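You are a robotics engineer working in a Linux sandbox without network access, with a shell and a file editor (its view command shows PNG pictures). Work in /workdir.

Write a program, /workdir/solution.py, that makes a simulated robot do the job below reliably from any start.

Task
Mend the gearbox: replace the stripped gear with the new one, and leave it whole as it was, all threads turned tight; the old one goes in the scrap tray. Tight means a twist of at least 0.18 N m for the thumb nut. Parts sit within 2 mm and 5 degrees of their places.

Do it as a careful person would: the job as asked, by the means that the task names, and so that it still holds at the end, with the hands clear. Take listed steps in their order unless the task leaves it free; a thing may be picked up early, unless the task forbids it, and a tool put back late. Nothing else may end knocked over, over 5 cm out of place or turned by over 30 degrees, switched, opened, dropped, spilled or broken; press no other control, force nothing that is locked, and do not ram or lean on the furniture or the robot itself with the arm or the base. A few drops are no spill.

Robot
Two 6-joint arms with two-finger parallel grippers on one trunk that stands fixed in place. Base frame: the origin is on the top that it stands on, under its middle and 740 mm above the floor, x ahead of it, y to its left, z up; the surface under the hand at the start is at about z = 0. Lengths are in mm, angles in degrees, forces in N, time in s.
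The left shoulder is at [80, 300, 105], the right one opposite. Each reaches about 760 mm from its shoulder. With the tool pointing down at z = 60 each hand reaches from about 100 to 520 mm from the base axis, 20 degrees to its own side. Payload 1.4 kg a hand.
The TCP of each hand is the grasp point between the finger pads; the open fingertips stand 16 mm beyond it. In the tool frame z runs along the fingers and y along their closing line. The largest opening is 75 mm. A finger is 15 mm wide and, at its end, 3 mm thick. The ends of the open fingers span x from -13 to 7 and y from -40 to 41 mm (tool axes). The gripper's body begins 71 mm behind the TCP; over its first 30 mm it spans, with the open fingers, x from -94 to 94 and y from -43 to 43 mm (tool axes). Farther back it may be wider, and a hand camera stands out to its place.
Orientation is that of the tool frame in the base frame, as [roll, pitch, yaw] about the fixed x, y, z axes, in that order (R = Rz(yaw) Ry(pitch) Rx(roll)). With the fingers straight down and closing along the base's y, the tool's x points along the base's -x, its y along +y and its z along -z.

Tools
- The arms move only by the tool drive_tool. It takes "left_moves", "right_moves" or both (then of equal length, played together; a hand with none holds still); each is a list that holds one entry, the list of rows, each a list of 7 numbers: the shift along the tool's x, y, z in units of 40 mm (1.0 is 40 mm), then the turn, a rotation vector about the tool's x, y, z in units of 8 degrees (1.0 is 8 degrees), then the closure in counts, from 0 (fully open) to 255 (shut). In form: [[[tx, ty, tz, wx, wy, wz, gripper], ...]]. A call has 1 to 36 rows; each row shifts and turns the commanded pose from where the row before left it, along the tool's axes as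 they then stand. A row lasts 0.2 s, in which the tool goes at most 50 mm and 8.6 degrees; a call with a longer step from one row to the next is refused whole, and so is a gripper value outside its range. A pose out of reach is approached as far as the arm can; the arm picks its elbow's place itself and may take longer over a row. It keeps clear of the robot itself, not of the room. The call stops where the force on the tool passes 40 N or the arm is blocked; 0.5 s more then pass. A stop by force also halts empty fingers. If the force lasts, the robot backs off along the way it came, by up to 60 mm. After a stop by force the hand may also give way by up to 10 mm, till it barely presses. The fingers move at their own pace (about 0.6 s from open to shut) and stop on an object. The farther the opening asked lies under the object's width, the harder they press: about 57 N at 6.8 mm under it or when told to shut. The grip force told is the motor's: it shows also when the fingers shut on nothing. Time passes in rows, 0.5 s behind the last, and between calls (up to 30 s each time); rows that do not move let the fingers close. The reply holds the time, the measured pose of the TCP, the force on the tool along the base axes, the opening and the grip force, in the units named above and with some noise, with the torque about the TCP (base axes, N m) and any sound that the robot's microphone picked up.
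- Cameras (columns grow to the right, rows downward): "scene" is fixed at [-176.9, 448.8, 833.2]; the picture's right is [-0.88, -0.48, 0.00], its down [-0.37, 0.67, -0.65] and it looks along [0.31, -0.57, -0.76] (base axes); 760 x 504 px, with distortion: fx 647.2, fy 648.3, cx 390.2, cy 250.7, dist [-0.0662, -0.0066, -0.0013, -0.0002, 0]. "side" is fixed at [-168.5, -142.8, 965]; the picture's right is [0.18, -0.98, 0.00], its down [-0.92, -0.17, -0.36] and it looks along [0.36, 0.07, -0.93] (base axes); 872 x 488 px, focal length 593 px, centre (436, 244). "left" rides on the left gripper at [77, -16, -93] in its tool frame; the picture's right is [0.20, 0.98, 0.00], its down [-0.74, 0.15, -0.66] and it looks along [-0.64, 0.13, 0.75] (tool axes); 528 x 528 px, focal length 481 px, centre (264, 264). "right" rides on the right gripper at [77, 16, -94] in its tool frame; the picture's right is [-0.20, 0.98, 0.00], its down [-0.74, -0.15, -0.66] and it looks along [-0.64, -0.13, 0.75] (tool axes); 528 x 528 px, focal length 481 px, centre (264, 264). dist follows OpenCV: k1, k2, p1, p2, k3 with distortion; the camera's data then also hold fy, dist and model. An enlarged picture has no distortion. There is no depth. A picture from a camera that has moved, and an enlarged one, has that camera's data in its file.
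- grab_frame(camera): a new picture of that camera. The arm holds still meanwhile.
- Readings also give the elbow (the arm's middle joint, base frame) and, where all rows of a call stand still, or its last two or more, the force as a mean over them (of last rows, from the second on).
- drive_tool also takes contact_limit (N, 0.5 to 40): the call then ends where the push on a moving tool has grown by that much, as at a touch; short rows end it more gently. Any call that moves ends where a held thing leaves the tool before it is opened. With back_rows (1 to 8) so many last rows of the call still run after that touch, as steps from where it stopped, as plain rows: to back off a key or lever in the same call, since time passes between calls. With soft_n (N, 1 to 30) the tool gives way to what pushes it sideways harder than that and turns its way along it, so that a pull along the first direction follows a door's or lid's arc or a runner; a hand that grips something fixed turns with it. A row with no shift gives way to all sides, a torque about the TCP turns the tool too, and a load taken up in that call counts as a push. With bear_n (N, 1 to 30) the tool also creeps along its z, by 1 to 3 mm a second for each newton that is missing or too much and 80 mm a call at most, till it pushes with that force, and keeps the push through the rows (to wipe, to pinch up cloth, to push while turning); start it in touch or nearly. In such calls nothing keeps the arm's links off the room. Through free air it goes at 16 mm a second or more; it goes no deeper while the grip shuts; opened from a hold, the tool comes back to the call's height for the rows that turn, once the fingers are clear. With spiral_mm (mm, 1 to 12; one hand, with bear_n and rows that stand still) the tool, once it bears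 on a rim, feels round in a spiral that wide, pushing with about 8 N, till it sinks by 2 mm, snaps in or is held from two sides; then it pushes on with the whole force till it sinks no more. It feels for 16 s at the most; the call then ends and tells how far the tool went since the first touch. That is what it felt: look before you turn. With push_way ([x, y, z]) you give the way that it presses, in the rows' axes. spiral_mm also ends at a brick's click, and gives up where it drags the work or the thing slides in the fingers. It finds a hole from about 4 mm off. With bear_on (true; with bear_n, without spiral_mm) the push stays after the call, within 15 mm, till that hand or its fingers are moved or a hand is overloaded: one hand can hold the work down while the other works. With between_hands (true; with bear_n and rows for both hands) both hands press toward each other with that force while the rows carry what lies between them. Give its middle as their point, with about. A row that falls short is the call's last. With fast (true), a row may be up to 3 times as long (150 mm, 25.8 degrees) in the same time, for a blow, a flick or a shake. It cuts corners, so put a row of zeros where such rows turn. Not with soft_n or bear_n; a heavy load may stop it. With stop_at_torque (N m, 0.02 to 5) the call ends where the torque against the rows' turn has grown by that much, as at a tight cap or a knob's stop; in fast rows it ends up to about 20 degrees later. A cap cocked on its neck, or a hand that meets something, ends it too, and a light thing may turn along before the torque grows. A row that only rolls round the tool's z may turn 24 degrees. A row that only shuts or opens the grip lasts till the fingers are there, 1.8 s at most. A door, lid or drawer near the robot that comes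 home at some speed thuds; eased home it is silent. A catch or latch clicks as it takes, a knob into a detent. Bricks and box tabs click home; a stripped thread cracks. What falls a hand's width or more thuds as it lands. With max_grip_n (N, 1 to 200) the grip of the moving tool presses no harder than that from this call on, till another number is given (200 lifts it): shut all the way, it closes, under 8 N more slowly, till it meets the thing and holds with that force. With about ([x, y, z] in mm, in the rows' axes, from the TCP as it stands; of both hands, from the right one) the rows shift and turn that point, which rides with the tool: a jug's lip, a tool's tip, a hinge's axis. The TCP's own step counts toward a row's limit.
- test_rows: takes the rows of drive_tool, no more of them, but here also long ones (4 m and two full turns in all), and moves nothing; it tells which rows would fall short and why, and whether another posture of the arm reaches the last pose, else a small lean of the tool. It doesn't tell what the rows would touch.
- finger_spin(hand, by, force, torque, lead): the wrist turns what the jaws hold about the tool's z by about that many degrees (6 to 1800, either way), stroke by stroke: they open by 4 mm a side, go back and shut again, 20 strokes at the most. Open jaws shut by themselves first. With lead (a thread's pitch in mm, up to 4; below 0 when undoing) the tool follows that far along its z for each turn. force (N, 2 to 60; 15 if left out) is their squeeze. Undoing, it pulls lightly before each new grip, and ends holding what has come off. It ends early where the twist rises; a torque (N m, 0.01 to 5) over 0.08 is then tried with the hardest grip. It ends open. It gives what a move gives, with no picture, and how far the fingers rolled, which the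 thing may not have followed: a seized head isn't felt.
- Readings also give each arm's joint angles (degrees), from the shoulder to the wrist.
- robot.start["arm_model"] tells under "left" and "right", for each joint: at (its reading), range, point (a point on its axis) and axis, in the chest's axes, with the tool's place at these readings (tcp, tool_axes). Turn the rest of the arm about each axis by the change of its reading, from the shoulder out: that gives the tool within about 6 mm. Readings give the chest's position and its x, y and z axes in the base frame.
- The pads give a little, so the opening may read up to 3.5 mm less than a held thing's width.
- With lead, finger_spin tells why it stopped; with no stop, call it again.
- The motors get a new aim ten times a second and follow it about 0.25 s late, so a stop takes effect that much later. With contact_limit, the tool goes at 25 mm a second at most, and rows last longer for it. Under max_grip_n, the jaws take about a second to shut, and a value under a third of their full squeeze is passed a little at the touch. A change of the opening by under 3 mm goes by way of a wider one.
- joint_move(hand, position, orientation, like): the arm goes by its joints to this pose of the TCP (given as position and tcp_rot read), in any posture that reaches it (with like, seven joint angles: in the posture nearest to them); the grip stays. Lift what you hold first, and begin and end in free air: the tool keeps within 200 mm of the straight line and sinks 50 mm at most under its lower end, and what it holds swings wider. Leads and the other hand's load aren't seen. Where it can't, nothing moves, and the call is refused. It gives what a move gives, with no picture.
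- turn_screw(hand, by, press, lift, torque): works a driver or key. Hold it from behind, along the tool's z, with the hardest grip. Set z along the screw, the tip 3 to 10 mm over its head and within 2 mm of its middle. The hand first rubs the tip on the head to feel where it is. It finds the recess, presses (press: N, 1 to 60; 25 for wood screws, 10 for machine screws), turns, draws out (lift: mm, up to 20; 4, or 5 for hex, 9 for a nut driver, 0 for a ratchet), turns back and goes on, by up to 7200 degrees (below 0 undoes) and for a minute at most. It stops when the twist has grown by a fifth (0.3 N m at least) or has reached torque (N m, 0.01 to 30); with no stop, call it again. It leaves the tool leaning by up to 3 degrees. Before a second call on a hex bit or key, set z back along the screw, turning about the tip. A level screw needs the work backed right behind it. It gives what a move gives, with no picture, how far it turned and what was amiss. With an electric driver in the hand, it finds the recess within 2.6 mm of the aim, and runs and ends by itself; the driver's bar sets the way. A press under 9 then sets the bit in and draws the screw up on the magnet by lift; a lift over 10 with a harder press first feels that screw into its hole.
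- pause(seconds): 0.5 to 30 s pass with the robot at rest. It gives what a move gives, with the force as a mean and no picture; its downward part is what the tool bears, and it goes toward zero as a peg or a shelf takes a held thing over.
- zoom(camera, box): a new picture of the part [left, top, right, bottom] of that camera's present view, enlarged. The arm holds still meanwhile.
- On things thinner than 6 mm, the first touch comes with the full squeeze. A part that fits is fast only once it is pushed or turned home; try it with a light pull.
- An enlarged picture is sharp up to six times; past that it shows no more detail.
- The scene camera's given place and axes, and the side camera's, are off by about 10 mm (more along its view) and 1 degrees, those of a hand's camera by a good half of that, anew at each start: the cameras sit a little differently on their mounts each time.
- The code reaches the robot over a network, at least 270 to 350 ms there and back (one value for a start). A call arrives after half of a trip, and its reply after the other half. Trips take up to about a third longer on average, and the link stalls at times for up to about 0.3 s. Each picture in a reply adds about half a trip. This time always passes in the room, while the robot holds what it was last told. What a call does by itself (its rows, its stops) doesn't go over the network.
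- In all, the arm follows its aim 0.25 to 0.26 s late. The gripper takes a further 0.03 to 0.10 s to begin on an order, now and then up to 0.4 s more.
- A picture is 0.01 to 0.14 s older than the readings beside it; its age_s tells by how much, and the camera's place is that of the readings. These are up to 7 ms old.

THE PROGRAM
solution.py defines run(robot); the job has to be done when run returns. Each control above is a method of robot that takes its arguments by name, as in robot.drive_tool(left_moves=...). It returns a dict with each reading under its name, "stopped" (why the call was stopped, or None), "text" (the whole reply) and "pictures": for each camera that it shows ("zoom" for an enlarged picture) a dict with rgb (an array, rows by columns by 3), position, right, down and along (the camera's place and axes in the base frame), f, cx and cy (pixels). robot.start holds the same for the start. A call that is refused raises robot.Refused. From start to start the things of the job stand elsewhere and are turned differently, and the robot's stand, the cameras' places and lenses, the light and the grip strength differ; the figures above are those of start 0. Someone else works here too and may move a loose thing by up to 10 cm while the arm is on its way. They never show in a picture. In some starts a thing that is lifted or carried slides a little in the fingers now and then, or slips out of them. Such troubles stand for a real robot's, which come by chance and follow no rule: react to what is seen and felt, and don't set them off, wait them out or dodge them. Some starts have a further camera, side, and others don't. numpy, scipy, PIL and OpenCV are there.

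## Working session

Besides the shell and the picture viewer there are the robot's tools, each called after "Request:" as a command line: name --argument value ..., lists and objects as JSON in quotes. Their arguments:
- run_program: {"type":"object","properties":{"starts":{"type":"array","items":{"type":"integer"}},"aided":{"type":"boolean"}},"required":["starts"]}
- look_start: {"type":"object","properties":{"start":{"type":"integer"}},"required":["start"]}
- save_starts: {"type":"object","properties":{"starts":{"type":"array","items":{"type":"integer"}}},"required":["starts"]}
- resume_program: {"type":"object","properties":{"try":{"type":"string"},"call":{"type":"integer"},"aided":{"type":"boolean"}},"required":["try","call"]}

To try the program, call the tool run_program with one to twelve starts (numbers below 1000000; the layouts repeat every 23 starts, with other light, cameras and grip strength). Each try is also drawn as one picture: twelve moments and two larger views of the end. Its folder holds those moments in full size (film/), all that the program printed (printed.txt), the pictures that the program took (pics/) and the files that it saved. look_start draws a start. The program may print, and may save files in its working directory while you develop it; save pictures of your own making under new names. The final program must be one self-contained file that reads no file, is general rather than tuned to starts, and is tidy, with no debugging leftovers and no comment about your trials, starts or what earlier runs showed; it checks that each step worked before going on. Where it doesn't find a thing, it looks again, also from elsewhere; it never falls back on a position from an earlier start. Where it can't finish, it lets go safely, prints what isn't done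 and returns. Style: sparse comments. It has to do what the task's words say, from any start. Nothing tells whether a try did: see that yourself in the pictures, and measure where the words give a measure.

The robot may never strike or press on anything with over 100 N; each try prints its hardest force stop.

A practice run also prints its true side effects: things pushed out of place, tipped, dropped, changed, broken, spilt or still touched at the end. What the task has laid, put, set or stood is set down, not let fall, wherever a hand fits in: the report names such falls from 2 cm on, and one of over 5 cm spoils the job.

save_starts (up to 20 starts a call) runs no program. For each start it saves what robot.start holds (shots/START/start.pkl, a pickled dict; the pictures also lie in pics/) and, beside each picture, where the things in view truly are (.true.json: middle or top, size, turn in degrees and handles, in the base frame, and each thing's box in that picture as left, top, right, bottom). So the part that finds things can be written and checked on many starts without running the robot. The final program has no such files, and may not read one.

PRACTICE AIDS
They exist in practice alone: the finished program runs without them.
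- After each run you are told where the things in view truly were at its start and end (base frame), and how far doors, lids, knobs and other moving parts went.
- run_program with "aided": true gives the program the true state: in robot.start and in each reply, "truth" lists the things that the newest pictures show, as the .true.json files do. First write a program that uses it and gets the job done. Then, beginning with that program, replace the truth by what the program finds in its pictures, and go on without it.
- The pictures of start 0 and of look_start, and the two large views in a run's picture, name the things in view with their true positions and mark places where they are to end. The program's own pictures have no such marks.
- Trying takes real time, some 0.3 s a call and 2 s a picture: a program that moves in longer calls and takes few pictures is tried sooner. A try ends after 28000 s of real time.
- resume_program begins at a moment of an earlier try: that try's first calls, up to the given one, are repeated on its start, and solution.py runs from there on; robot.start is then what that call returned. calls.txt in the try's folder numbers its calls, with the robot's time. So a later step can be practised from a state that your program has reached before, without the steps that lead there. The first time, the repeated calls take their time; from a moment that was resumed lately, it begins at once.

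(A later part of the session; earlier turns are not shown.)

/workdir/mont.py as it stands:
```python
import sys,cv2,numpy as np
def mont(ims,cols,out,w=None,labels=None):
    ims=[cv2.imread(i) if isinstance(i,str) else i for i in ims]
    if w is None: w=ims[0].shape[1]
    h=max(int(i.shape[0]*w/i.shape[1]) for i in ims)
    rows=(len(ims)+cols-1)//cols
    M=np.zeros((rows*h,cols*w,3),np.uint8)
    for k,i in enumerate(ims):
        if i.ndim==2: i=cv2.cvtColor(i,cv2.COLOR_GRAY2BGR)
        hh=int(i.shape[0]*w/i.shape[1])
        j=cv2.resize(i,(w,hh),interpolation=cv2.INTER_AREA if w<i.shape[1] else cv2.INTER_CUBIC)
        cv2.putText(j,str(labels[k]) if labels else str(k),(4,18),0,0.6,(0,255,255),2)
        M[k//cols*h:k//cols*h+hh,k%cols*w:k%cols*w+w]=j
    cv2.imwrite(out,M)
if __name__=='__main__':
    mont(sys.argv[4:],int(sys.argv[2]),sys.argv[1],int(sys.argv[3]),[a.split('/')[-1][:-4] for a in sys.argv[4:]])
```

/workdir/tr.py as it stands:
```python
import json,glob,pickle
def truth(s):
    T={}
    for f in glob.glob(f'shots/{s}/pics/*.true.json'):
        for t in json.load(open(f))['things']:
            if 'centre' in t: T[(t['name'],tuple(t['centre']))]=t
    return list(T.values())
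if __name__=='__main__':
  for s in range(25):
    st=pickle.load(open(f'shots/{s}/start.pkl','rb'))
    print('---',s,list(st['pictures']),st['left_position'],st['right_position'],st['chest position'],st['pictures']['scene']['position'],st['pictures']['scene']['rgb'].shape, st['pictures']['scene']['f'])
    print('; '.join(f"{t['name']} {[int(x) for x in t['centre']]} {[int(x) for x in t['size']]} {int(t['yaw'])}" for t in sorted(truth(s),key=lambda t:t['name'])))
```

View /workdir/runs/042_start538/film.png

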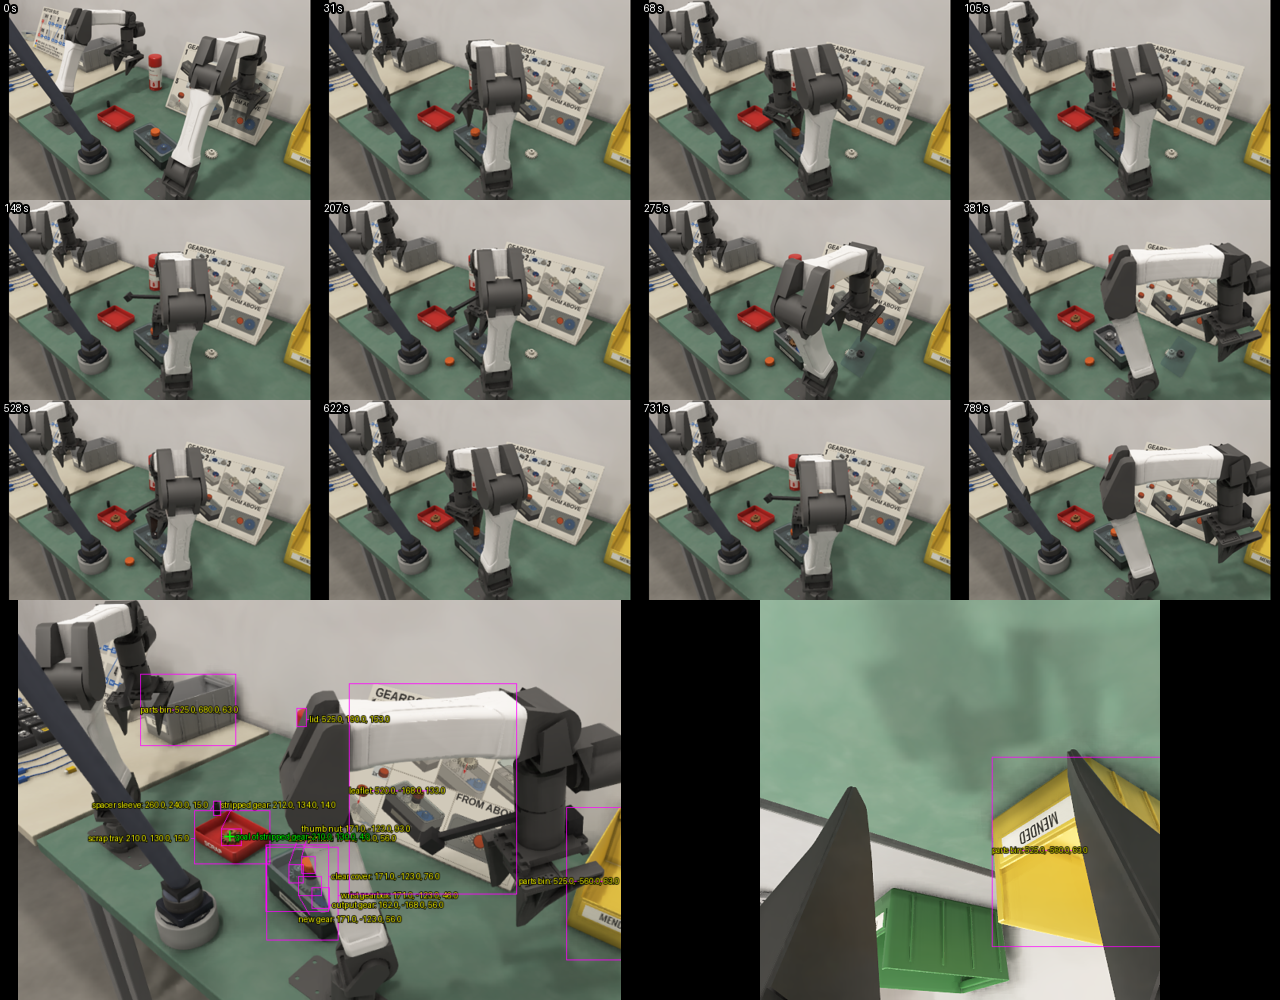

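```bash
cd /workdir && cat build.sh sm.sh lg.sh dev/debug.py dev/tile.py dev/ed.py
```

```text
#!/bin/bash
# build.sh [run state [until [extra file]]]
cd /workdir
{ cat src/[a-y]_*.py dev/debug.py; if [ -n "$1" ]; then echo "RESUME=('$1','$2')"; else echo "RESUME=None"; fi; echo "UNTIL='$3'"; echo "OVER=${OVER:-1}"; [ -n "$4" ] && cat $4; } > solution.py
python3 -c "compile(open('solution.py').read(),'s','exec')"
#!/bin/bash
# sm.sh NNN : summary of a batch
for d in /workdir/runs/$1*; do echo "== $(basename $d): $(grep -h '=====' $d/log.txt | sed 's/^\[\([0-9]*\) \([0-9]*\)\] ===== \([a-z_]*\).*/\3@\1/' | tr '\n' ' ')"; grep -h "FORCED\|STILL F\|TROUBLE\|GAVE\|CRASH\|NOT SEEN\|crack\|thud\|leant" $d/log.txt | sed 's/<attempt.*//; s/<run<.*//; s/ err \[.*//' | cut -c1-140 | head -${2:-8}; echo "   $(grep -h 'TWIST\|WRIGGLE' $d/log.txt | awk '{print substr($3,1,1) $4}' | tr '\n' ' ')"; done
#!/bin/bash
# lg.sh run [from-pattern] [width] : log without plain moves
awk -v p="${2:-=====}" '$0~p{f=1} f' /workdir/runs/$1*/log.txt | sed 's/stopped in row \([0-9]*\) ([a-z ]*): the force on the tool changed.*/TOUCH \1/; s/  */ /g; s/\[ /[/g; s/ \]/]/g; s/ err \[[^]]*\] cpu [0-9.]*//; s/<run[^ ]*//' | cut -c1-${3:-150}


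# ======================= development only
import pickle, time, traceback, sys, os
np.set_printoptions(precision=1, suppress=True, linewidth=220)
LOG = None
T0 = time.time()
def say(*a):
    print(f'[{Spy.n} {Spy.t:.0f}]', *a, file=LOG, flush=True)
class Spy:
    n = 0; t = 0; truth = None; pic = 0
    def __init__(s, robot): s.r = robot; s.start = robot.start; s.Refused = robot.Refused
    def __getattr__(s, name):
        if name.startswith('__'): raise AttributeError(name)
        def call(**kw):
            Spy.n += 1
            r = getattr(s.r, name)(**kw)
            Spy.t = r.get('time', Spy.t); Spy.last = r
            if name not in ('test_rows', 'grab_frame', 'zoom'):
                h = 'left' if 'left_moves' in kw or kw.get('hand') == 'left' else 'right'
                ex = [l[:130] for l in r['text'].split('\n') if not l.startswith(('left_', 'right_', 'chest', 'time', 'right joints allow', 'left joints allow', 'stops so far', 'truth'))]
                who = '<'.join(f.name for f in traceback.extract_stack()[-3:-7:-1] if f.name not in ('follow', '<genexpr>', 'w'))
                say('  ', h[0], who, len(kw.get(h + '_moves', [[]])[0]), *[f'{k}={v}' for k, v in kw.items() if 'moves' not in k], 'p', np.array(r[h + '_position']), 'F', np.array(r[h + '_force']), 'Tz', r[h + '_torque'][2], 'w', r[h + '_gripper_width'], r[h + '_finger_force'], *ex)
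            return r
        return call
def overlay(view, items, name):
    k = 2; im = cv2.resize(view.rgb[..., ::-1], None, fx=k, fy=k, interpolation=cv2.INTER_CUBIC)
    for shape, pose in items:
        e = visible_edges(view, shape, pose)
        for u in (view.project(put(pose, e[:, :3])) + .5) * k - .5: cv2.circle(im, (int(u[0] * 8), int(u[1] * 8)), 9, (255, 0, 255), -1, cv2.LINE_AA, 3)
    cv2.imwrite(f'o{Spy.n:03d}_{name}.jpg', im, [1, 70])
Tray.edges = lambda s, eye: rounded(65, 50, 10, 30)
Tray.inside = lambda s, p: p[..., 0] > 1e9
def spy(cls, name, after):
    f = getattr(cls, name, None)
    if f is None: return
    def w(*a, **k):
        t = time.process_time(); r = f(*a, **k); Spy.cpu = round(time.process_time() - t, 1); after(r, *a, **k); return r
    setattr(cls, name, w)
def six(p): return None if p is None else np.r_[p[:3, 3], np.degrees(p[:2, 2]), yaw_of(p), [tilt_of(p)] if tilt_of(p) > 25 else []]
def _there(r, s, view, thing, pose, score): Spy.score = round(float(score), 2); r or say('   not there', thing.name, six(pose), Spy.score)
def _look(r, s, arm, thing, *a, **k):
    say('look', arm.hand[0], thing.name, six(thing.pose) if r else 'NOT SEEN', getattr(Spy, 'score', 0), 'err', arm.errors[:9], 'cpu', Spy.cpu, *(('sits', six(inv(s.box.pose) @ arm.pose @ arm.grip)) if arm.held and thing is s.box else ()))
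    if r and OVER: overlay(r, [(s.outline(thing), thing.pose)] + r.blockers[1:], thing.name.split()[-1])
spy(Bench, 'is_real', lambda r, s, v, t, p, sc: r or say('   not real', t.name, six(p), round(sc, 2), round(snap(v, t.shape.hub or t.shape, p, p, (0.3,) * 6, (3,))[1], 2)))
spy(Bench, 'is_there', _there); spy(Bench, 'look', _look)
spy(Bench, 'view', lambda r, s, arm, *a: arm.held and say('grip', arm.held.name, six(DOWN @ arm.grip)))
spy(Bench, 'seat_of', lambda r, s, v, part, *a: say('seat', part.name, six(r), Spy.score))
spy(Bench, 'meshing_yaw', lambda r, *a: say('mesh', np.array(r)))
spy(Bench, 'hints', lambda r, s, t: say('hints', t.name, *[p[:2].round() for p in r[:6]]))
spy(Bench, 'lies_still', lambda r, s, t: say('STILL', r, [(n, (p[:2] - s.room.misplaced.get(n, 0) - t.pose[:2, 3]).round(), round(sh, 2)) for n, v in s.overviews[-len(s.cameras):] for p, sh in v.patches(*t.patch[:3]) if norm(p[:2] - t.pose[:2, 3]) < 120]))
spy(Arm, 'find_mount', lambda r, s, p: say('mount', s.hand, twist(s.mount @ inv(s.given_mount)), round(s.mount_score, 2)))
spy(Arm, 'settle', lambda r, s, goal, *a, **k: say('settled', twist(inv(goal) @ s.pose)))
spy(Arm, 'objection', lambda r, *a: r and say('   no:', r[22:150]))
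spy(Room, 'ranked', lambda r, s, arm, *a: say('ranked', arm.hand[0], len(r), np.array([p[0] for p in r[:4]]), arm.joints(r[0][1][0]).round() if r else '', 'cpu', Spy.cpu))
spy(Room, 'route', lambda r, s, arm, *a: say('route z', *[round(arm.pose_at(q)[2, 3]) for q in r], 'worst', round(max([s.crowding(arm, q) for q in r], default=-1), 1), 'cpu', Spy.cpu))
spy(Room, 'free_spots', lambda r, s, *a: (say('spots', *[(round(float(c), 1), *p[:2, 3].tolist()) for c, p in r[:3]]), cv2.imwrite('heights.png', np.clip(s.heights[::-1, ::-1], 0, 255).astype(np.uint8))))
spy(Job, 'twist_felt', lambda r, *a: say('TWIST', round(r, 3)))
spy(Job, 'wriggle', lambda r, s, arm, z, yaw, size: say('WRIGGLE', round(z, 1), size, six(s.held_in_box(arm))))
_ti = Trouble.__init__
def _tinit(s, *a): _ti(s, *a); say('TROUBLE', type(s).__name__, *a, '<'.join(f.name for f in traceback.extract_stack()[-2:-8:-1] if f.name not in ('w', '__init__')))
Trouble.__init__ = _tinit
Spy.__reduce__ = lambda s: (int, ())
class _P(pickle.Pickler):
    def persistent_id(s, o): return o.__name__ if isinstance(o, type) and globals().get(o.__name__) is o and o.__module__ == Job.__module__ else None
class _U(pickle.Unpickler):
    def persistent_load(s, n): return globals()[n]
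def keep(job, name):
    job.room.field = None
    for _, v in job.overviews:
        for k in ('tones', 'colours', 'slopes'): v.__dict__.pop(k, None)
    with open(f'state_{name}.pkl', 'wb') as f: _P(f).dump((job, Spy.n))
    say('=====', name, 'call', Spy.n, 'real', round(time.time() - T0))
def run(robot):
    global LOG
    LOG = open('log.txt', 'w'); robot = Spy(robot)
    try:
        if RESUME:
            job, Spy.n = _U(open(f'/workdir/runs/{RESUME[0]}/state_{RESUME[1]}.pkl', 'rb')).load()
            for o in (job, *job.arms): o.robot = robot
            for k, v in Room(job.arms, job.room.things).__dict__.items(): job.room.__dict__.setdefault(k, v)
            for t in job.room.things: t.__dict__.setdefault('fallen', False); t.__dict__.setdefault('seen_by', None)
            if 'LOST' in globals():
                r = robot.pause(seconds=0.5)
                for a in job.arms: a.read(r); a.held = None; a.opening = a.width
                t = job.lost = getattr(job, LOST[0]); t.pose = flat(*LOST[1:]); job.mounted.pop(t, None)
            if 'exp' in globals(): return exp(job, robot)
        else: job = Job(robot)
        steps = [s for s, _ in job.steps()]; names = [s.__name__ for s in steps]
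        for step in steps[names.index(RESUME[1]) if RESUME else 0:]:
            keep(job, step.__name__)
            if step.__name__ == UNTIL: return
            try: job.attempt(step)
            except Trouble as e:
                say('GAVE UP', e); print('GAVE UP', e); job.let_go(); return
        keep(job, 'end')
    except Exception:
        say('CRASH', traceback.format_exc()); print(traceback.format_exc()[-300:])
exec(open('dev/lib.py').read())
def tile(items,out='/tmp/o.png',n=4,s=400):
    ims=[]
    for run,c in items:
        pm=picmap(run); im=cv2.imread(pm[c] if pm[c].endswith('png') else pm[c]+'.png'); im=cv2.resize(im,(s,s)); cv2.putText(im,f'{run[-3:]} {c}',(5,20),0,.6,(0,0,255),2); ims.append(im)
    while len(ims)%n: ims.append(ims[0]*0)
    cv2.imwrite(out,np.vstack([np.hstack(ims[i:i+n]) for i in range(0,len(ims),n)]))
tile(eval(sys.argv[1]),n=int(sys.argv[2]) if len(sys.argv)>2 else 4,s=int(sys.argv[3]) if len(sys.argv)>3 else 400)
def sub(p,*pairs):
    s=open(p).read()
    for a,b in zip(pairs[::2],pairs[1::2]):
        assert s.count(a)==1,(p,a,s.count(a))
        s=s.replace(a,b)
    open(p,'w').write(s)
def between(p,a,b,new):
    s=open(p).read();i=s.index(a);j=s.index(b,i) if b else len(s);open(p,'w').write(s[:i]+new+s[j:])
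```

```bash
cd /workdir && cp solution.py final_v6.py; cat dev/lib.py | head -40; awk '{printf "%s:%s:%s ", $1,$2,substr($4,1,4)} NR%12==0{print ""}' runs/042_start538/calls.txt | sed -n 11,32p
```

```text
import glob,sys,json,pickle,time,os
sys.path.insert(0,'/workdir')
for _f in sorted(glob.glob('/workdir/src/[a-y]_*.py')): exec(compile(open(_f).read(),_f,'exec'))
from mont import mont
from tr import truth
np.set_printoptions(precision=2,suppress=True,linewidth=200)
def loadpic(f):
    p={k:np.array(v) if isinstance(v,list) else v for k,v in json.load(open(f[:-4]+'.json')).items()};p['rgb']=cv2.imread(f)[...,::-1].copy();return p
def start(s): return pickle.load(open(f'/workdir/shots/{s}/start.pkl','rb'))
def tool(r,h): return frame(Rotation.from_euler('xyz',r[h+'_tcp_rot'],degrees=True).as_matrix(),r[h+'_position'])
def MOUNT(h):
    s=1 if h=='right' else -1
    return camera_pose(dict(position=[77.45,16*s,-92.9],right=[-.2028*s,.9792,0],down=[-.7385,-.1529*s,-.6567],along=[-.643,-.1332*s,.7542]))
def over(view,items,k=2,crop=None):
    im=cv2.resize(view.rgb[...,::-1],None,fx=k,fy=k,interpolation=cv2.INTER_CUBIC);U=[]
    for shape,pose in items:
        e=visible_edges(view,shape,pose)
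        for u in (view.project(put(pose,e[:,:3]))+.5)*k-.5:
            U.append(u);cv2.circle(im,(int(round(u[0]*8)),int(round(u[1]*8))),7,(255,0,255),-1,cv2.LINE_AA,3)
    if crop and U:
        U=np.array(U);c=(U.min(0)+U.max(0))/2;r=int((U.max(0)-U.min(0)).max()+2*crop);im=cv2.getRectSubPix(im,(r,r),tuple(c))
    return im
def bundle(views,poses,priors,slack,make,g,gs,iters=(4,3,3,3,3,3)):
    "joint fit of geometry g and poses; make(g,i) gives the shape"
    g=np.array(g,float);g0=g.copy();n=len(g)
    for reach in iters:
        H=np.diag(1/np.square(gs*np.ones(n)));b=-H@(g-g0);keep=[];sc=[]
        for i,v in enumerate(views):
            sh=make(g,i);eye=put(inv(poses[i]),v.pose[:3,3]);E=sh.edges(eye);ok=v.sees(put(poses[i],E[:,:3]),[(sh,poses[i])]);E=E[ok]
            px,nr=drawn(v,E,poses[i]);off,sure=edge_peaks(v,px,nr,reach,sh.faint)
            w=sure*np.exp(-.5*(off/(reach*.35))**2);w/=w.sum(1,keepdims=True)+.15;W=w.sum(1);r=w@off;sc.append(W.mean())
            Jp=np.array([((v.project(put(poses[i]@untwist(e),E[:,:3]))-px)*nr).sum(1) for e in 1e-3*np.eye(6)]).T*1e3
            Jg=np.array([((v.project(put(poses[i],make(g+e,i).edges(eye)[ok,:3]))-px)*nr).sum(1) for e in 1e-6*np.eye(n)]).T*1e6
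            S=np.diag(1/np.square(slack,dtype=float));A=(Jp.T*W)@Jp+S;B=(Jp.T*W)@Jg;a=Jp.T@r-S@twist(inv(priors[i])@poses[i])
            H+=(Jg.T*W)@Jg-B.T@inv(A)@B;b+=Jg.T@r-B.T@inv(A)@a;keep.append((A,B,a))
        dg=inv(H)@b;g+=dg
        for i,(A,B,a) in enumerate(keep): poses[i]=poses[i]@untwist(inv(A)@(a-B@dg))
    return g,np.sqrt(np.diag(inv(H))),np.array(sc)
class _U(pickle.Unpickler):
    def persistent_load(s, n): return globals()[n]
121:204.6:driv 122:204.9:grab 123:206.6:driv 124:206.9:grab 125:208.3:driv 126:209.4:driv 127:211.4:driv 128:213.7:driv 129:214.0:grab 130:214.8:test 131:215.5:test 132:218.8:driv 
133:220.4:paus 134:221.8:driv 135:222.5:test 136:222.9:test 137:225.2:driv 138:225.5:grab 139:230.2:test 140:230.6:test 141:233.7:driv 142:234.1:grab 143:237.2:test 144:237.6:test 
145:239.7:driv 146:240.0:grab 147:246.6:test 148:247.0:test 149:249.1:driv 150:249.5:grab 151:254.3:test 152:254.7:test 153:256.6:driv 154:256.9:grab 155:261.0:test 156:261.4:test 
157:264.9:driv 158:265.2:grab 159:268.5:grab 160:269.1:grab 161:270.1:test 162:270.5:test 163:273.2:driv 164:273.6:grab 165:274.7:grab 166:275.2:grab 167:276.0:test 168:276.4:test 
169:278.4:driv 170:279.1:test 171:279.6:test 172:282.4:driv 173:285.7:driv 174:286.0:grab 175:287.6:driv 176:288.1:test 177:289.9:test 178:293.6:driv 179:298.4:driv 180:298.8:test 
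181:299.3:test 182:302.1:driv 183:302.5:grab 184:304.2:driv 185:305.2:driv 186:306.4:driv 187:306.8:grab 188:308.3:driv 189:309.4:driv 190:310.8:driv 191:313.9:driv 192:314.2:grab 
193:315.1:test 194:316.7:test 195:320.9:driv 196:322.8:driv 197:323.2:grab 198:324.0:test 199:324.6:test 200:328.1:driv 201:328.5:grab 202:330.1:driv 203:332.7:driv 204:334.0:driv 
205:335.3:driv 206:336.8:driv 207:337.2:grab 208:337.9:grab 209:338.5:grab 210:340.0:driv 211:340.7:test 212:341.1:test 213:343.6:driv 214:343.9:grab 215:344.9:test 216:345.4:test 
217:350.9:driv 218:351.2:grab 219:352.0:test 220:352.4:test 221:353.8:driv 222:354.2:grab 223:354.9:test 224:355.3:test 225:358.8:driv 226:359.4:test 227:359.9:test 228:362.6:driv 
229:368.1:driv 230:368.4:grab 231:369.0:test 232:371.4:test 233:377.4:driv 234:381.0:driv 235:381.5:test 236:382.0:test 237:385.5:driv 238:385.8:grab 239:387.1:test 240:387.5:test 
241:388.8:driv 242:389.1:grab 243:390.2:test 244:390.6:test 245:392.4:driv 246:392.8:grab 247:394.2:test 248:394.6:test 249:396.3:driv 250:396.6:grab 251:397.7:test 252:398.1:test 
253:399.8:driv 254:400.1:grab 255:402.1:driv 256:403.1:test 257:403.6:test 258:407.5:driv 259:407.8:grab 260:409.3:driv 261:409.7:grab 262:411.7:driv 263:413.0:driv 264:414.0:test 
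265:414.4:test 266:416.1:driv 267:416.4:grab 268:417.9:driv 269:418.3:grab 270:420.4:driv 271:421.6:driv 272:422.7:test 273:423.1:test 274:424.8:driv 275:425.1:grab 276:426.6:driv 
277:426.9:grab 278:428.9:driv 279:430.2:driv 280:431.3:test 281:432.0:test 282:437.4:driv 283:437.8:grab 284:439.4:driv 285:439.7:grab 286:441.9:driv 287:443.1:driv 288:444.2:test 
289:444.6:test 290:446.2:driv 291:446.6:grab 292:448.2:driv 293:448.5:grab 294:450.1:driv 295:450.9:test 296:451.3:test 297:455.2:driv 298:455.5:grab 299:457.1:driv 300:458.1:test 
301:458.5:test 302:461.8:driv 303:462.1:grab 304:463.6:driv 305:464.0:grab 306:465.6:driv 307:466.6:driv 308:467.8:driv 309:469.2:driv 310:470.5:driv 311:470.9:grab 312:471.6:test 
313:472.3:test 314:475.7:driv 315:476.1:grab 316:476.7:grab 317:478.0:driv 318:479.1:driv 319:479.5:grab 320:480.8:driv 321:481.8:driv 322:482.9:driv 323:483.2:grab 324:488.1:driv 
325:488.4:grab 326:490.0:driv 327:491.6:driv 328:492.0:grab 329:493.6:driv 330:494.5:test 331:495.3:test 332:498.1:driv 333:498.5:grab 334:500.0:test 335:500.4:test 336:502.1:driv 
337:502.4:grab 338:503.9:driv 339:505.0:driv 340:505.4:grab 341:506.7:driv 342:507.8:driv 343:509.8:driv 344:511.0:driv 345:511.4:grab 346:512.1:test 347:512.8:test 348:515.8:driv 
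349:516.2:grab 350:517.5:driv 351:518.6:driv 352:519.7:driv 353:520.0:grab 354:522.8:driv 355:523.1:grab 356:527.7:driv 357:529.3:driv 358:529.7:grab 359:531.2:driv 360:532.5:driv 
361:532.8:grab 362:534.6:driv 363:535.6:test 364:536.3:test 365:542.4:driv 366:542.8:grab 367:544.3:driv 368:544.6:grab 369:546.2:driv 370:548.1:driv 371:549.4:driv 372:549.8:grab 
373:550.6:test 374:552.0:test 375:558.0:driv 376:558.4:grab 377:562.2:driv 378:563.3:driv 379:564.3:driv 380:564.7:grab 381:566.1:driv 382:566.4:grab 383:568.8:driv 384:572.7:driv 
```

```bash
cd /workdir && cat src/f_room.py
```

```text
# ---------------------------------------------------------------- the room, and ways through it

PARKED = np.array([-40.0, -15, 105, 78, 90, 0])


class Room:
    """What may be in the way: the robot, the things of the job, and whatever hides the mat."""

    CELL, CORNER, CELLS = 10.0, np.array([-300.0, -800.0]), (100, 160)

    def __init__(self, arms, things):
        self.arms, self.things = arms, things
        self.grid = np.indices(self.CELLS).transpose(1, 2, 0) * self.CELL + self.CORNER
        self.carved, self.misplaced, self.shunned, self.barred = {}, {}, [], []
        self.feet = [(np.eye(4), (35, 35, 1)),
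                     *((shift(*arm.chain.foot), block) for arm in arms for block in ((37, 102, 1), (50, 40, 1)))]
        self.heights, self.field, self.berth = np.full(self.CELLS, 400, np.float32), None, 25.0

    def carve(self, view, camera="hands"):
        """Nothing stands higher than a ray that reaches the mat."""
        doubt = cv2.getStructuringElement(cv2.MORPH_ELLIPSE, (17, 17))
        mat = cv2.erode(cv2.medianBlur(view.colours["mat"].astype(np.uint8), 5), doubt)
        heights = self.carved.setdefault(camera, np.full(self.CELLS, 400, np.float32))
        for z in (*range(0, 100, 15), *range(100, int(min(300, view.pose[2, 3] - 20)), 20)):
            free = view.sample(mat, view.project(np.insert(self.grid, 2, z, axis=2)), cv2.INTER_NEAREST)
            heights[(free > 0) & (heights > z)] = z
        maps = [np.roll(h, np.round(self.misplaced.get(name, np.zeros(2)) / -self.CELL).astype(int), (0, 1))
                for name, h in self.carved.items()]
        self.heights = np.min(maps, axis=0)
        # The cameras disagree by more than a small thing's size, so one camera's word counts for it.
        for one in maps:
            _, labels, stats, _ = cv2.connectedComponentsWithStats((one > 0).astype(np.uint8))
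            self.heights[(stats[:, cv2.CC_STAT_AREA] < 40)[labels] & (self.heights < 30)] = 30
        self.field = None

    def to_clutter(self, points):
        """Signed distances from all that hides the mat and is neither the robot nor a thing of the job."""
        if self.field is None:
            tops = np.where(self.covered(self.footprints(), 35), 0, self.heights)
            tops[self.grid[..., 0] < 30] = np.minimum(tops[self.grid[..., 0] < 30], 30)
            tops = np.maximum(grey_opening(tops, 3), np.minimum(tops, 30))
            tops = np.minimum(tops, 145 + 1.1 * distance_transform_edt(tops > 145, (self.CELL, 4 * self.CELL)))
            solid = tops[..., None] > np.arange(0, 450, self.CELL)
            self.field = distance_transform_edt(~solid, self.CELL) - distance_transform_edt(solid, self.CELL)
        index = (points - (*self.CORNER, self.CELL / 2)) / self.CELL
        return map_coordinates(self.field, np.moveaxis(index, -1, 0), order=1, mode="nearest")

    def footprints(self, but=()):
        return self.feet + [(flat(*t.pose[:2, 3], yaw_of(t.pose)), t.shape.blocks[0]) for t in self.lying(but)]

    def covered(self, footprints, margin):
        points = np.insert(self.grid, 2, 0, axis=2)
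        return np.any([to_block(points, pose, *block) < margin for pose, block in footprints], axis=0)

    def cells(self, points):
        index = np.round((np.asarray(points)[..., :2] - self.CORNER) / self.CELL).astype(int)
        return tuple(np.moveaxis(np.clip(index, 0, np.subtract(self.CELLS, 1)), -1, 0))

    def lying(self, but=()):
        return [t for t in self.things if t.pose is not None and t not in (*but, *(a.held for a in self.arms))]

    def to_robot(self, points):
        """Distances from the trunk, the mast and the arms' feet, less what the robot keeps clear."""
        gaps = [to_segment(points, (0, 0, 0), (0, 0, 45)) - 49, to_segment(points, (0, 0, 59), (-174, 0, 537)) - 28]
        for foot in (arm.chain.foot for arm in self.arms):
            gaps += [to_segment(points, (*foot, 0), (*foot, top)) - radius for top, radius in ((103, 63), (48, 73))]
            gaps += [to_block(points, shift(*foot), 23, 95, 59) - 10]
        return gaps

    def crowding(self, arm, q, but=()):
        """A cost for how near the hand, its load and the forearm come to things."""
        half, pose = max(arm.opening, 15) / 2, arm.pose_at(q)
        balls = [(-65, 0, -63, 30), (-44, 0, -164, 81), (88, 20 * arm.chain.side, -86, 9)]
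        for s in (1, -1):
            balls += [(1, s * half, 9, 7), (-12, s * half, -29, 20), (-82, s * 37, -53, 13), (-8, s * 31, -62, 18)]
        if arm.held:
            a, b, _ = arm.held.shape.blocks[0]
            corners = put(arm.grip, list(product(np.linspace(6 - a, a - 6, int(a // 25) + 2), (6 - b, b - 6), [5])))
            balls += [(*corner, 6) for corner in corners]
        elbow, wrist, _ = (f[:3, 3] for f in arm.chain.frames(q))
        points = np.vstack([put(pose, np.array(balls)[:, :3]), np.linspace(wrist, elbow, 5)])
        radii = np.r_[np.array(balls)[:, 3], [40] * 5]
        upper_arm = np.r_[to_segment(points[:-5], (*arm.chain.foot, 105), elbow) - 40, [99] * 5]
        # The two arms' readings disagree, so what the other one saw gets a wider berth.
        things = [to_block(points, t.pose, *block) - 20 * (t.seen_by not in (None, arm))
                  for t in self.lying(but) for block in t.shape.blocks]
        gaps = np.min([*self.to_robot(points), upper_arm, *things], axis=0) - radii
        lack = self.berth + radii - self.to_clutter(points)
        return (1.5 * np.square(np.maximum(1 - gaps / 22, 0)).sum() + max(6 - gaps.min(), 0) / 2
                + (np.maximum(lack, 0) + np.clip(lack + 30, 0, 30) / 7) @ (radii + 12) / 750)

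    def route(self, arm, goal, floor):
        """The straight way in joint space, lifted, lowered or drawn in where that is clearer. Loads travel low."""
        line = [arm.pose_at(q) for q in (arm.q, *arm.spaced([arm.q, arm.joints(goal)], 30.0, 15.0))]

        @cache
        def visit(step, lift, pull):
            inward = arm.chain.foot - line[step][:2, 3]
            pose = arm.eased(shift(*30 * pull * inward / norm(inward), 25 * lift) @ line[step])
            q, over = arm.joints(pose), pose[2, 3] - floor
            if arm.chain.room(q) < 1 or abs(pull) > 6 or not 0 < pose[2, 3] < 280:
                return q, None
            return q, 0.3 + max(-over / 20, over / 130 if arm.held else 0) + self.crowding(arm, q)

        end, queue, done = (len(line) - 1, 0, 0), [(0.0, 0.0, [(0, 0, 0)])], set()
        while queue:
            _, spent, way = heappop(queue)
            if way[-1] == end:
                return [*(visit(*node)[0] for node in way[1:-1]), arm.joints(goal)]
            if way[-1] in done:
                continue
            done.add(way[-1])
            for move in product((0, 1), (-1, 0, 1), (-1, 0, 1)):
                node = tuple(a + b for a, b in zip(way[-1], move))
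                if node not in done and node[0] <= end[0] and visit(*node)[1]:
                    cost = spent + visit(*node)[1] * norm(move)
                    heappush(queue, (cost + 0.35 * norm(np.subtract(end, node)), cost, [*way, node]))
        return []

    def ranked(self, arm, plans, but=()):
        """Plans (cost, poses, label) that lie within the joints' limits, the best first."""
        found = []
        for cost, poses, label in plans:
            path = [arm.joints(pose) for pose in poses]
            room = min(arm.chain.room(q) for q in path)
            if room > 3:
                cost += max(self.crowding(arm, q, but) for q in path) + 2 / room + (path[0][5] / 250) ** 2
                cost += sum(abs(path - q).max(1).min() < 12 for q in self.shunned)
                found.append((cost, poses, label))
        return sorted(found, key=lambda plan: plan[0])

    def approach(self, arm, plans, but=(), dearest=30.0):
        """Go to the first pose of the best plan that the robot can follow to its end. Gives its label."""
        for cost, poses, label in self.ranked(arm, plans, but)[:150]:
            onward = [q for a, b in zip(poses, poses[1:]) for q in arm.line(b, a)]
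            if cost > dearest or "no clear posture" in arm.objection([arm.joints(poses[0])], onward):
                continue
            for floor in (68, 130, 190):
                way = self.route(arm, poses[0], floor)
                if way and not arm.objection(way, onward):
                    self.travel(arm, way)
                    return label
        raise OutOfReach(f"the {arm.hand} hand finds no way there")

    def travel(self, arm, way):
        """Go briskly where there is room, and by feel where there is little."""
        for narrow, leg in groupby(way, lambda q: self.crowding(arm, q) > 3.0):
            if not narrow:
                arm.follow(list(leg), pace=28.0 if arm.held else 38.0)
            elif not arm.follow(list(leg), pace=8.0, contact_limit=12):
                raise Bumped(f"the {arm.hand} arm met something on its way")

    def park(self, arm):
        if abs(arm.q - PARKED).max() > 5:
            self.approach(arm, [(0, [arm.pose_at(PARKED)], None)], dearest=np.inf)

    def free_spots(self, part, arms, near, booked=()):
        """Poses on bare mat in easy reach of these arms, the best first, with their costs."""
        free = (self.heights == 0) & ~self.covered([*self.footprints([part]), *self.barred, *booked], 15)
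        clear = distance_transform_edt(free, self.CELL)
        a, b, _ = part.shape.blocks[0]
        cost = norm(self.grid - near[:2], axis=2) / 400
        for arm in arms:
            offset = self.grid - arm.chain.foot
            cost += np.interp(norm(offset, axis=2), (0, 140, 210, 330, 380, 800), (10, 1.2, 0, 0, 0.8, 30))
            wrist = np.insert(self.grid + 44 * offset / (norm(offset, axis=2, keepdims=True) + 1), 2, 170, axis=2)
            cost += np.maximum(20 - offset[..., 0], 0) / 60 + np.maximum(125 - self.to_clutter(wrist), 0) / 25
        spots = []
        for yaw in range(0, 180, 30) if a > b else (0,):
            ends = [self.grid + s * (a - b) * turn(z=yaw)[:2, 0] for s in (-1, 0, 1)]
            margin = np.min([clear[self.cells(end)] for end in ends], axis=0) - 1.25 * b
            total = np.where(margin > 0, cost + np.maximum(1 - margin / 40, 0) ** 2 * 2.5, np.inf)
            for _ in range(3):
                best = np.unravel_index(total.argmin(), self.CELLS)
                if np.isfinite(total[best]):
                    spots.append((total[best], flat(*self.grid[best], yaw)))
                    total[norm(self.grid - self.grid[best], axis=2) < 60] = np.inf
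        return sorted(spots, key=lambda spot: spot[0])
```

```bash
cd /workdir && cat src/g_sight.py
```

```text
# ---------------------------------------------------------------- finding things

class Thing:
    """A thing of the job. Its patch is a colour, an area, a height and the radius of a ring within it."""

    def __init__(self, name, shape, patch, seat=None):
        self.name, self.shape, self.patch, self.seat = name, shape, patch, seat
        self.pose = self.home = self.taken_at = self.seen_by = None
        self.fallen = False

    def stance(self):
        """Its pose, taken as level unless it clearly leans."""
        x, y, z = put(self.pose, (0, 0, self.shape.middle))
        return self.pose if tilt_of(self.pose) > 5 else flat(x, y, yaw_of(self.pose), z - self.shape.middle)

    def mask(self, view):
        """Where a picture has the thing's colour, be it in the hand's shadow."""
        mask = view.colours["grey" if self.patch[0] == "white" else self.patch[0]].astype(np.float32)
        return cv2.morphologyEx(mask, cv2.MORPH_CLOSE, np.ones((9, 9), np.uint8))


class Bench:
    """The things of the job, and where the cameras last saw them."""

    def __init__(self, robot):
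        self.robot = robot
        self.arms = [Arm(robot, hand) for hand in ("left", "right")]
        self.box = Thing("gearbox", Box(), ("amber", 950, 98, 6))
        self.nut = Thing("thumb nut", Nut(), ("amber", 950, 14, 11), 84.0)
        self.cover = Thing("cover", Cover(), ("black", 650, 12, 7), 68.0)
        self.old = Thing("stripped gear", Gear(16), ("amber", 1300, 9, 13), 46.0)
        self.new = Thing("new gear", Gear(16), ("white", 1350, 9, 13), 46.0)
        self.tray = Thing("scrap tray", Tray(), ("red", 12500, 18, 35))
        self.mounted = {part: shift(z=part.seat) for part in (self.old, self.cover, self.nut)}
        self.room = Room(self.arms, [self.box, self.nut, self.cover, self.old, self.new, self.tray])
        self.cameras = [name for name in ("scene", "side") if name in robot.start["pictures"]]
        self.overviews, self.lost = [], None

    def overview(self, pictures=None):
        for name in self.cameras:
            view = View((pictures or self.robot.grab_frame(camera=name)["pictures"])[name])
            self.room.carve(view, name)
            self.overviews.append((name, view))

    def survey(self):
        self.overview(self.robot.start["pictures"])
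        for arm in self.arms:
            arm.follow([np.r_[arm.q[0], PARKED[1:]], PARKED], pace=30.0)
            self.view(arm)
        self.find(self.box)
        self.box.home = self.box.pose
        on_top = put(self.box.pose, (0, 0, self.box.patch[2]))
        for name, view in self.overviews:
            for point, _ in view.patches(*self.box.patch[:3]):
                if norm(point - on_top) < 70:
                    self.room.misplaced[name] = (point - on_top)[:2]
        for swing in (25, -20, -65):
            with suppress(OutOfReach):
                self.go(self.fitter, [(0, [self.fitter.pose_at(np.r_[swing, PARKED[1:]])], None)])
                self.room.carve(self.view(self.fitter))

    def hints(self, thing):
        """Where the fixed cameras suggest a thing to be, the likeliest first."""
        self.overview()
        ring = 1.2 * thing.shape.blocks[0][0] + np.array([10, 18])
        found = []
        for age, (name, view) in enumerate(self.overviews[:-7:-1]):
            for point, share in view.patches(*thing.patch[:3]):
                likely = view.share_around("mat", point * (1, 1, 0.4), ring) - 0.3 * abs(np.log(share))
                if likely > 0.1 and min(norm(point[:2] - arm.chain.foot) for arm in self.arms) < 480:
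                    point[:2] -= self.room.misplaced.get(name, 0)
                    strayed = 0 if thing.pose is None else norm(point[:2] - thing.pose[:2, 3])
                    found.append((likely - 0.4 * (age >= len(self.cameras)) - strayed / 400, point))
        return [point for _, point in sorted(found, key=lambda f: -f[0])]

    def lies_still(self, thing):
        """Whether a fixed camera shows a thing where it was left."""
        self.overview()
        return any(norm(point[:2] - self.room.misplaced.get(name, 0) - thing.pose[:2, 3]) < 35
                   for name, view in self.overviews[-len(self.cameras):] for point, _ in view.patches(*thing.patch[:3]))

    def places_to_look(self, thing):
        """Where the thing was, round the box if it fell near it, the hints, and then the whole bench."""
        known = thing if thing.pose is not None else self.box
        last = np.array([200.0, 0.0]) if known.pose is None else known.pose[:2, 3]
        bench = sorted(product(range(-10, 400, 110), range(-550, 551, 110)), key=lambda p: norm(p - last))
        if thing.pose is not None:
            yield np.r_[last, thing.patch[2]]
        if thing.fallen and self.by_box(thing.pose[:3, 3], 200):
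            yield from put(self.box.pose, [(0, 0, 70), (0, 75, 25), (0, -75, 25), (115, 0, 25), (-115, 0, 25)])
        for k, point in enumerate([last, *bench]):
            if k % 5 == 0:
                yield from self.hints(thing)[:4]
            yield np.r_[point, thing.patch[2]]

    def find(self, thing):
        tried = []
        for point in self.places_to_look(thing):
            if all(norm(point - other) > 35 for other in tried):
                tried.append(point)
                arm = self.nearest_arm(point)
                if self.gaze(arm, point) and self.look(arm, thing):
                    return
        raise Missing(f"the {thing.name} is nowhere to be seen")

    def nearest_arm(self, point):
        return min(self.arms, key=lambda arm: norm(point[:2] - arm.chain.foot))

    @property
    def fitter(self):
        """The arm that works on the box."""
        return self.nearest_arm(self.box.home[:3, 3])

    def go(self, arm, plans, but=(), dearest=30.0):
        for other in self.arms:
            if other is not arm:
                self.room.park(other)
        return self.room.approach(arm, plans, but, dearest)

    def gaze(self, arm, point):
        """Bring a point into the clear upper part of the hand's picture."""
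        if not arm.held:
            arm.open(WIDEST)
        if self.by_box(point, 0):
            point = np.r_[point[:2], Box.middle]
        plans = []
        rays = np.array([(0, -0.22, 0.98), (0, -0.36, 0.93), (-0.28, -0.3, 0.91), (0.28, -0.3, 0.91)])
        for yaw, lean, distance, ray in product(range(0, 360, 20), (-25, -10, 5, 20), (170, 215, 260), rays):
            pose = shift(*point) @ turn(z=yaw) @ turn(y=lean) @ DOWN @ shift(*-put(arm.mount, distance * ray))
            cost = abs(lean) / 60 + abs(pose[2, 3] - 160) / 80 + 3 * norm(ray - rays[0])
            sight = put(pose, arm.mount[:3, 3]) - point
            if point[2] < 40 and self.by_box(point + sight * (70 - point[2]) / sight[2], 40):
                cost += 1.5
            plans.append((cost, [pose], None))
        try:
            self.go(arm, plans, dearest=7.0)
        except OutOfReach:
            return False
        return True

    def view(self, arm):
        """A picture from the hand; it also shows how a held part sits in the fingers."""
        view = arm.view()
        if arm.held:
            pose, score = refit(view, arm.held.shape, arm.pose @ arm.grip, 8.0, (3, 3, 3, 3, 3, 6))
            if score > 0.5:
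                arm.grip = inv(arm.pose) @ pose
            view.blockers.append((arm.held.shape, arm.pose @ arm.grip))
        return view

    def outline(self, thing):
        if thing is not self.box:
            return thing.shape
        return Group(thing.shape, *((part.shape, seat) for part, seat in self.mounted.items()))

    def is_there(self, view, thing, pose, score):
        """A fit counts if it is good, near enough, and has the thing's colour where it should."""
        if score < (0.5 if tilt_of(pose) < 11 else 0.6) or view.scale(pose[:3, 3]) < 1.15:
            return False
        if thing in (self.box, self.tray) or (thing is self.cover and self.nut in self.mounted):
            return True
        ring = put(pose, circle(thing.patch[3], thing.patch[2], 24)[:, :3])
        pixels = view.project(ring)[view.sees(ring)]
        return len(pixels) > 4 and view.sample(thing.mask(view), pixels).mean() > 0.3

    def is_real(self, view, thing, pose, score):
        """A loose part shows its hub and lies on the mat, the box or the tray, unlike a printed one."""
        if thing.seat is None:
            return True
        hub, eye, middle = thing.shape.hub, put(inv(pose), view.pose[:3, 3]), put(pose, (0, 0, 10))
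        if score < 0.6 or view.scale(middle) < 1.4:
            return False
        if hub and (eye[2] < 0.25 * norm(eye) or snap(view, hub, pose, pose, (0.3,) * 6, (3,))[1] < 0.5):
            return False
        if self.by_box(middle):
            return -15 < middle[2] < 110
        ground = sum(view.share_around(colour, middle * (1, 1, 0), (45, 60)) for colour in ("mat", "red"))
        return -15 < middle[2] < 45 and (tilt_of(pose) < 11 or ground > 0.35)

    def by_box(self, point, distance=70):
        return self.box.pose is not None and to_block(point, self.box.pose, *Box.blocks[0]) < distance

    def sightings(self, view, thing):
        """Fits near where the thing was, then at the patches of its colour."""
        shape, (colour, area, height, _), span = self.outline(thing), thing.patch, 14.0
        if thing.pose is not None:
            yield refit(view, shape, thing.pose, 16.0)
        if thing is self.box and self.nut not in self.mounted:
            colour, area, height, span = ("black", 650, 80, 14) if self.cover in self.mounted else ("blue", 1900, 56, 60)
        for point, _ in view.patches(colour, area, height, 1.1)[:3]:
            pose, score = locate(view, shape, spun(shape, shift(*point[:2])), span, LOOSE)
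            if score > 0.2:
                yield refit(view, shape, pose)
        if thing.fallen:
            yield from sorted(tumbled(view, shape, thing.mask(view)), key=lambda fit: -fit[1])

    def tray_sightings(self, view):
        shape, (colour, area, height, _) = self.tray.shape, self.tray.patch
        if self.tray.pose is not None:
            yield silhouette(view, shape, colour, self.tray.pose)
        for (x, y, _), _ in view.patches(colour, area, height, 1.1)[:3]:
            yield max((silhouette(view, shape, colour, flat(x, y, yaw)) for yaw in (0, 60, 120)), key=lambda f: f[1])

    def right_way_round(self, view, pose):
        """The box's x points to its blue gear. Once a part has been taken off, that is settled."""
        def merit(fit):
            ring = put(fit[0], circle(16, 54.5, 36, Box.neighbours[1][1])[:, :3])
            pixels = view.project(ring[view.sees(ring, [(shape, fit[0])])])
            blueness = np.median(view.sample(view.tones[1] - view.tones[0], pixels)) if len(pixels) > 5 else 0.2
            return fit[1] + 0.3 * np.clip(blueness, 0.1, 0.4)

        shape, ways = self.outline(self.box), [pose, pose @ turn(z=180)]
        if self.cover.taken_at is not None:
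            return max(ways, key=lambda way: way[:3, 0] @ self.box.pose[:3, 0])
        return max((snap(view, shape, way, way, LOOSE) for way in ways), key=merit)[0]

    def best_sighting(self, view, thing):
        best, top = None, 0.0
        for pose, score in self.tray_sightings(view) if thing is self.tray else self.sightings(view, thing):
            if thing is self.nut and thing.fallen:
                flipped = refit(view, thing.shape, pose @ shift(z=23) @ DOWN)
                pose, score = max((pose, score), flipped, key=lambda fit: fit[1])
            if score > top and self.is_there(view, thing, pose, score) and self.is_real(view, thing, pose, score):
                best, top = pose, score
            if top > 0.68:
                break
        return best

    def look(self, arm, thing):
        """Take a picture and renew the thing's pose. Gives the view, or None if the thing is not in it."""
        view = self.view(arm)
        if thing is not self.box:
            view.blockers.append((self.box.shape, self.box.pose))
        pose = self.best_sighting(view, thing)
        if pose is None:
            return None
        if thing is self.box:
            pose = self.right_way_round(view, pose)
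        elif thing.pose is not None:
            pose = unturned(thing.shape, pose, thing.pose)
        on_mat = thing is not self.tray and not self.in_tray(pose) and tilt_of(pose) < 10 and abs(pose[2, 3]) < 25
        thing.pose, thing.seen_by = arm.learn(thing, pose) if on_mat else pose, arm
        for part, seat in self.mounted.items():
            self.mount(part, seat)
        relearnt = thing.pose @ inv(pose)
        view.pose, view.blockers = relearnt @ view.pose, [(s, relearnt @ p) for s, p in view.blockers]
        if arm.held is not self.cover:
            self.room.carve(view)
        return view

    def in_tray(self, pose):
        return self.tray.pose is not None and in_block(put(inv(self.tray.pose) @ pose, (0, 0, 10)), 55, 40, -5, 28)

    def mount(self, part, seat):
        self.mounted[part] = seat
        part.pose = self.box.pose @ seat

    def look_at_box(self, arm):
        view = self.look(arm, self.box) or self.look(arm, self.box)
        if not view:
            raise Slipped(self.box, "the gearbox is not where it was")
        return view

    def seat_of(self, view, part):
        """How a part sits on the shaft, in the box's frame, or None if it is not there."""
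        slack = (0.15, 0.15, 4, 0.5, 0.5, 1) if part is self.nut else (0.5, 0.5, 4, 2, 2, 6)
        view.blockers += [(thing.shape, thing.pose) for thing in (self.box, *self.mounted)]
        view.blockers = [(shape, pose) for shape, pose in view.blockers if shape is not part.shape]
        yaws = (0,) if part is self.nut else (-3, 0, 3) if part is self.cover else (-7.5, 0, 7.5)
        guesses = [self.box.pose @ flat(0, 0, yaw, part.seat + z) for yaw in yaws for z in (0, 2, 4, 6, 8)]
        pose, score = max((snap(view, part.shape, g, g, slack, (5, 3, 3)) for g in guesses), key=lambda f: f[1])
        return inv(self.box.pose) @ pose if score > 0.7 or self.is_there(view, part, pose, score) else None

    def meshing_yaw(self, view):
        """The yaw that the blue gear's teeth ask of the middle gear."""
        teeth, x = Box.neighbours[1]
        gear = Gear(teeth)
        guesses = [self.box.pose @ flat(x, 0, k * gear.period / 6, self.new.seat) for k in range(6)]
        fits = [snap(view, gear, g, g, (0.4, 0.4, 0.3, 0.2, 0.2, 6), (5, 3, 3)) for g in guesses]
        phase = yaw_of(inv(self.box.pose) @ max(fits, key=lambda f: f[1])[0])
        return -wrap(phase - gear.period / 2, gear.period) * self.new.shape.period / gear.period

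    def trace(self, thing, arm):
        """Find a thing that has gone astray; a part may have dropped onto the shaft."""
        self.mounted.pop(thing, None)
        thing.fallen = thing is not self.box
        if thing is not self.box and norm((thing.pose - self.box.pose)[:2, 3]) < 40:
            self.gaze(arm, put(self.box.pose, (0, 0, 70)))
            seat = self.seat_of(self.look_at_box(arm), thing)
            if seat is not None:
                self.mount(thing, seat)
                return
        thing.pose = flat(*thing.pose[:2, 3], yaw_of(thing.pose))
        self.find(thing)
        if thing is not self.box and norm((thing.pose - self.box.pose)[:2, 3]) < 6 and tilt_of(thing.pose) < 8:
            self.mount(thing, flat(0, 0, yaw_of(inv(self.box.pose) @ thing.pose), thing.pose[2, 3]))
```

```bash
cd /workdir && python3 dev/tile.py "[('042_start538',c) for c in (129,138,142,146,150,154,158,159,164,165,174,214,218,222,230,238)]" 4 380
```

```text
(no output)
```

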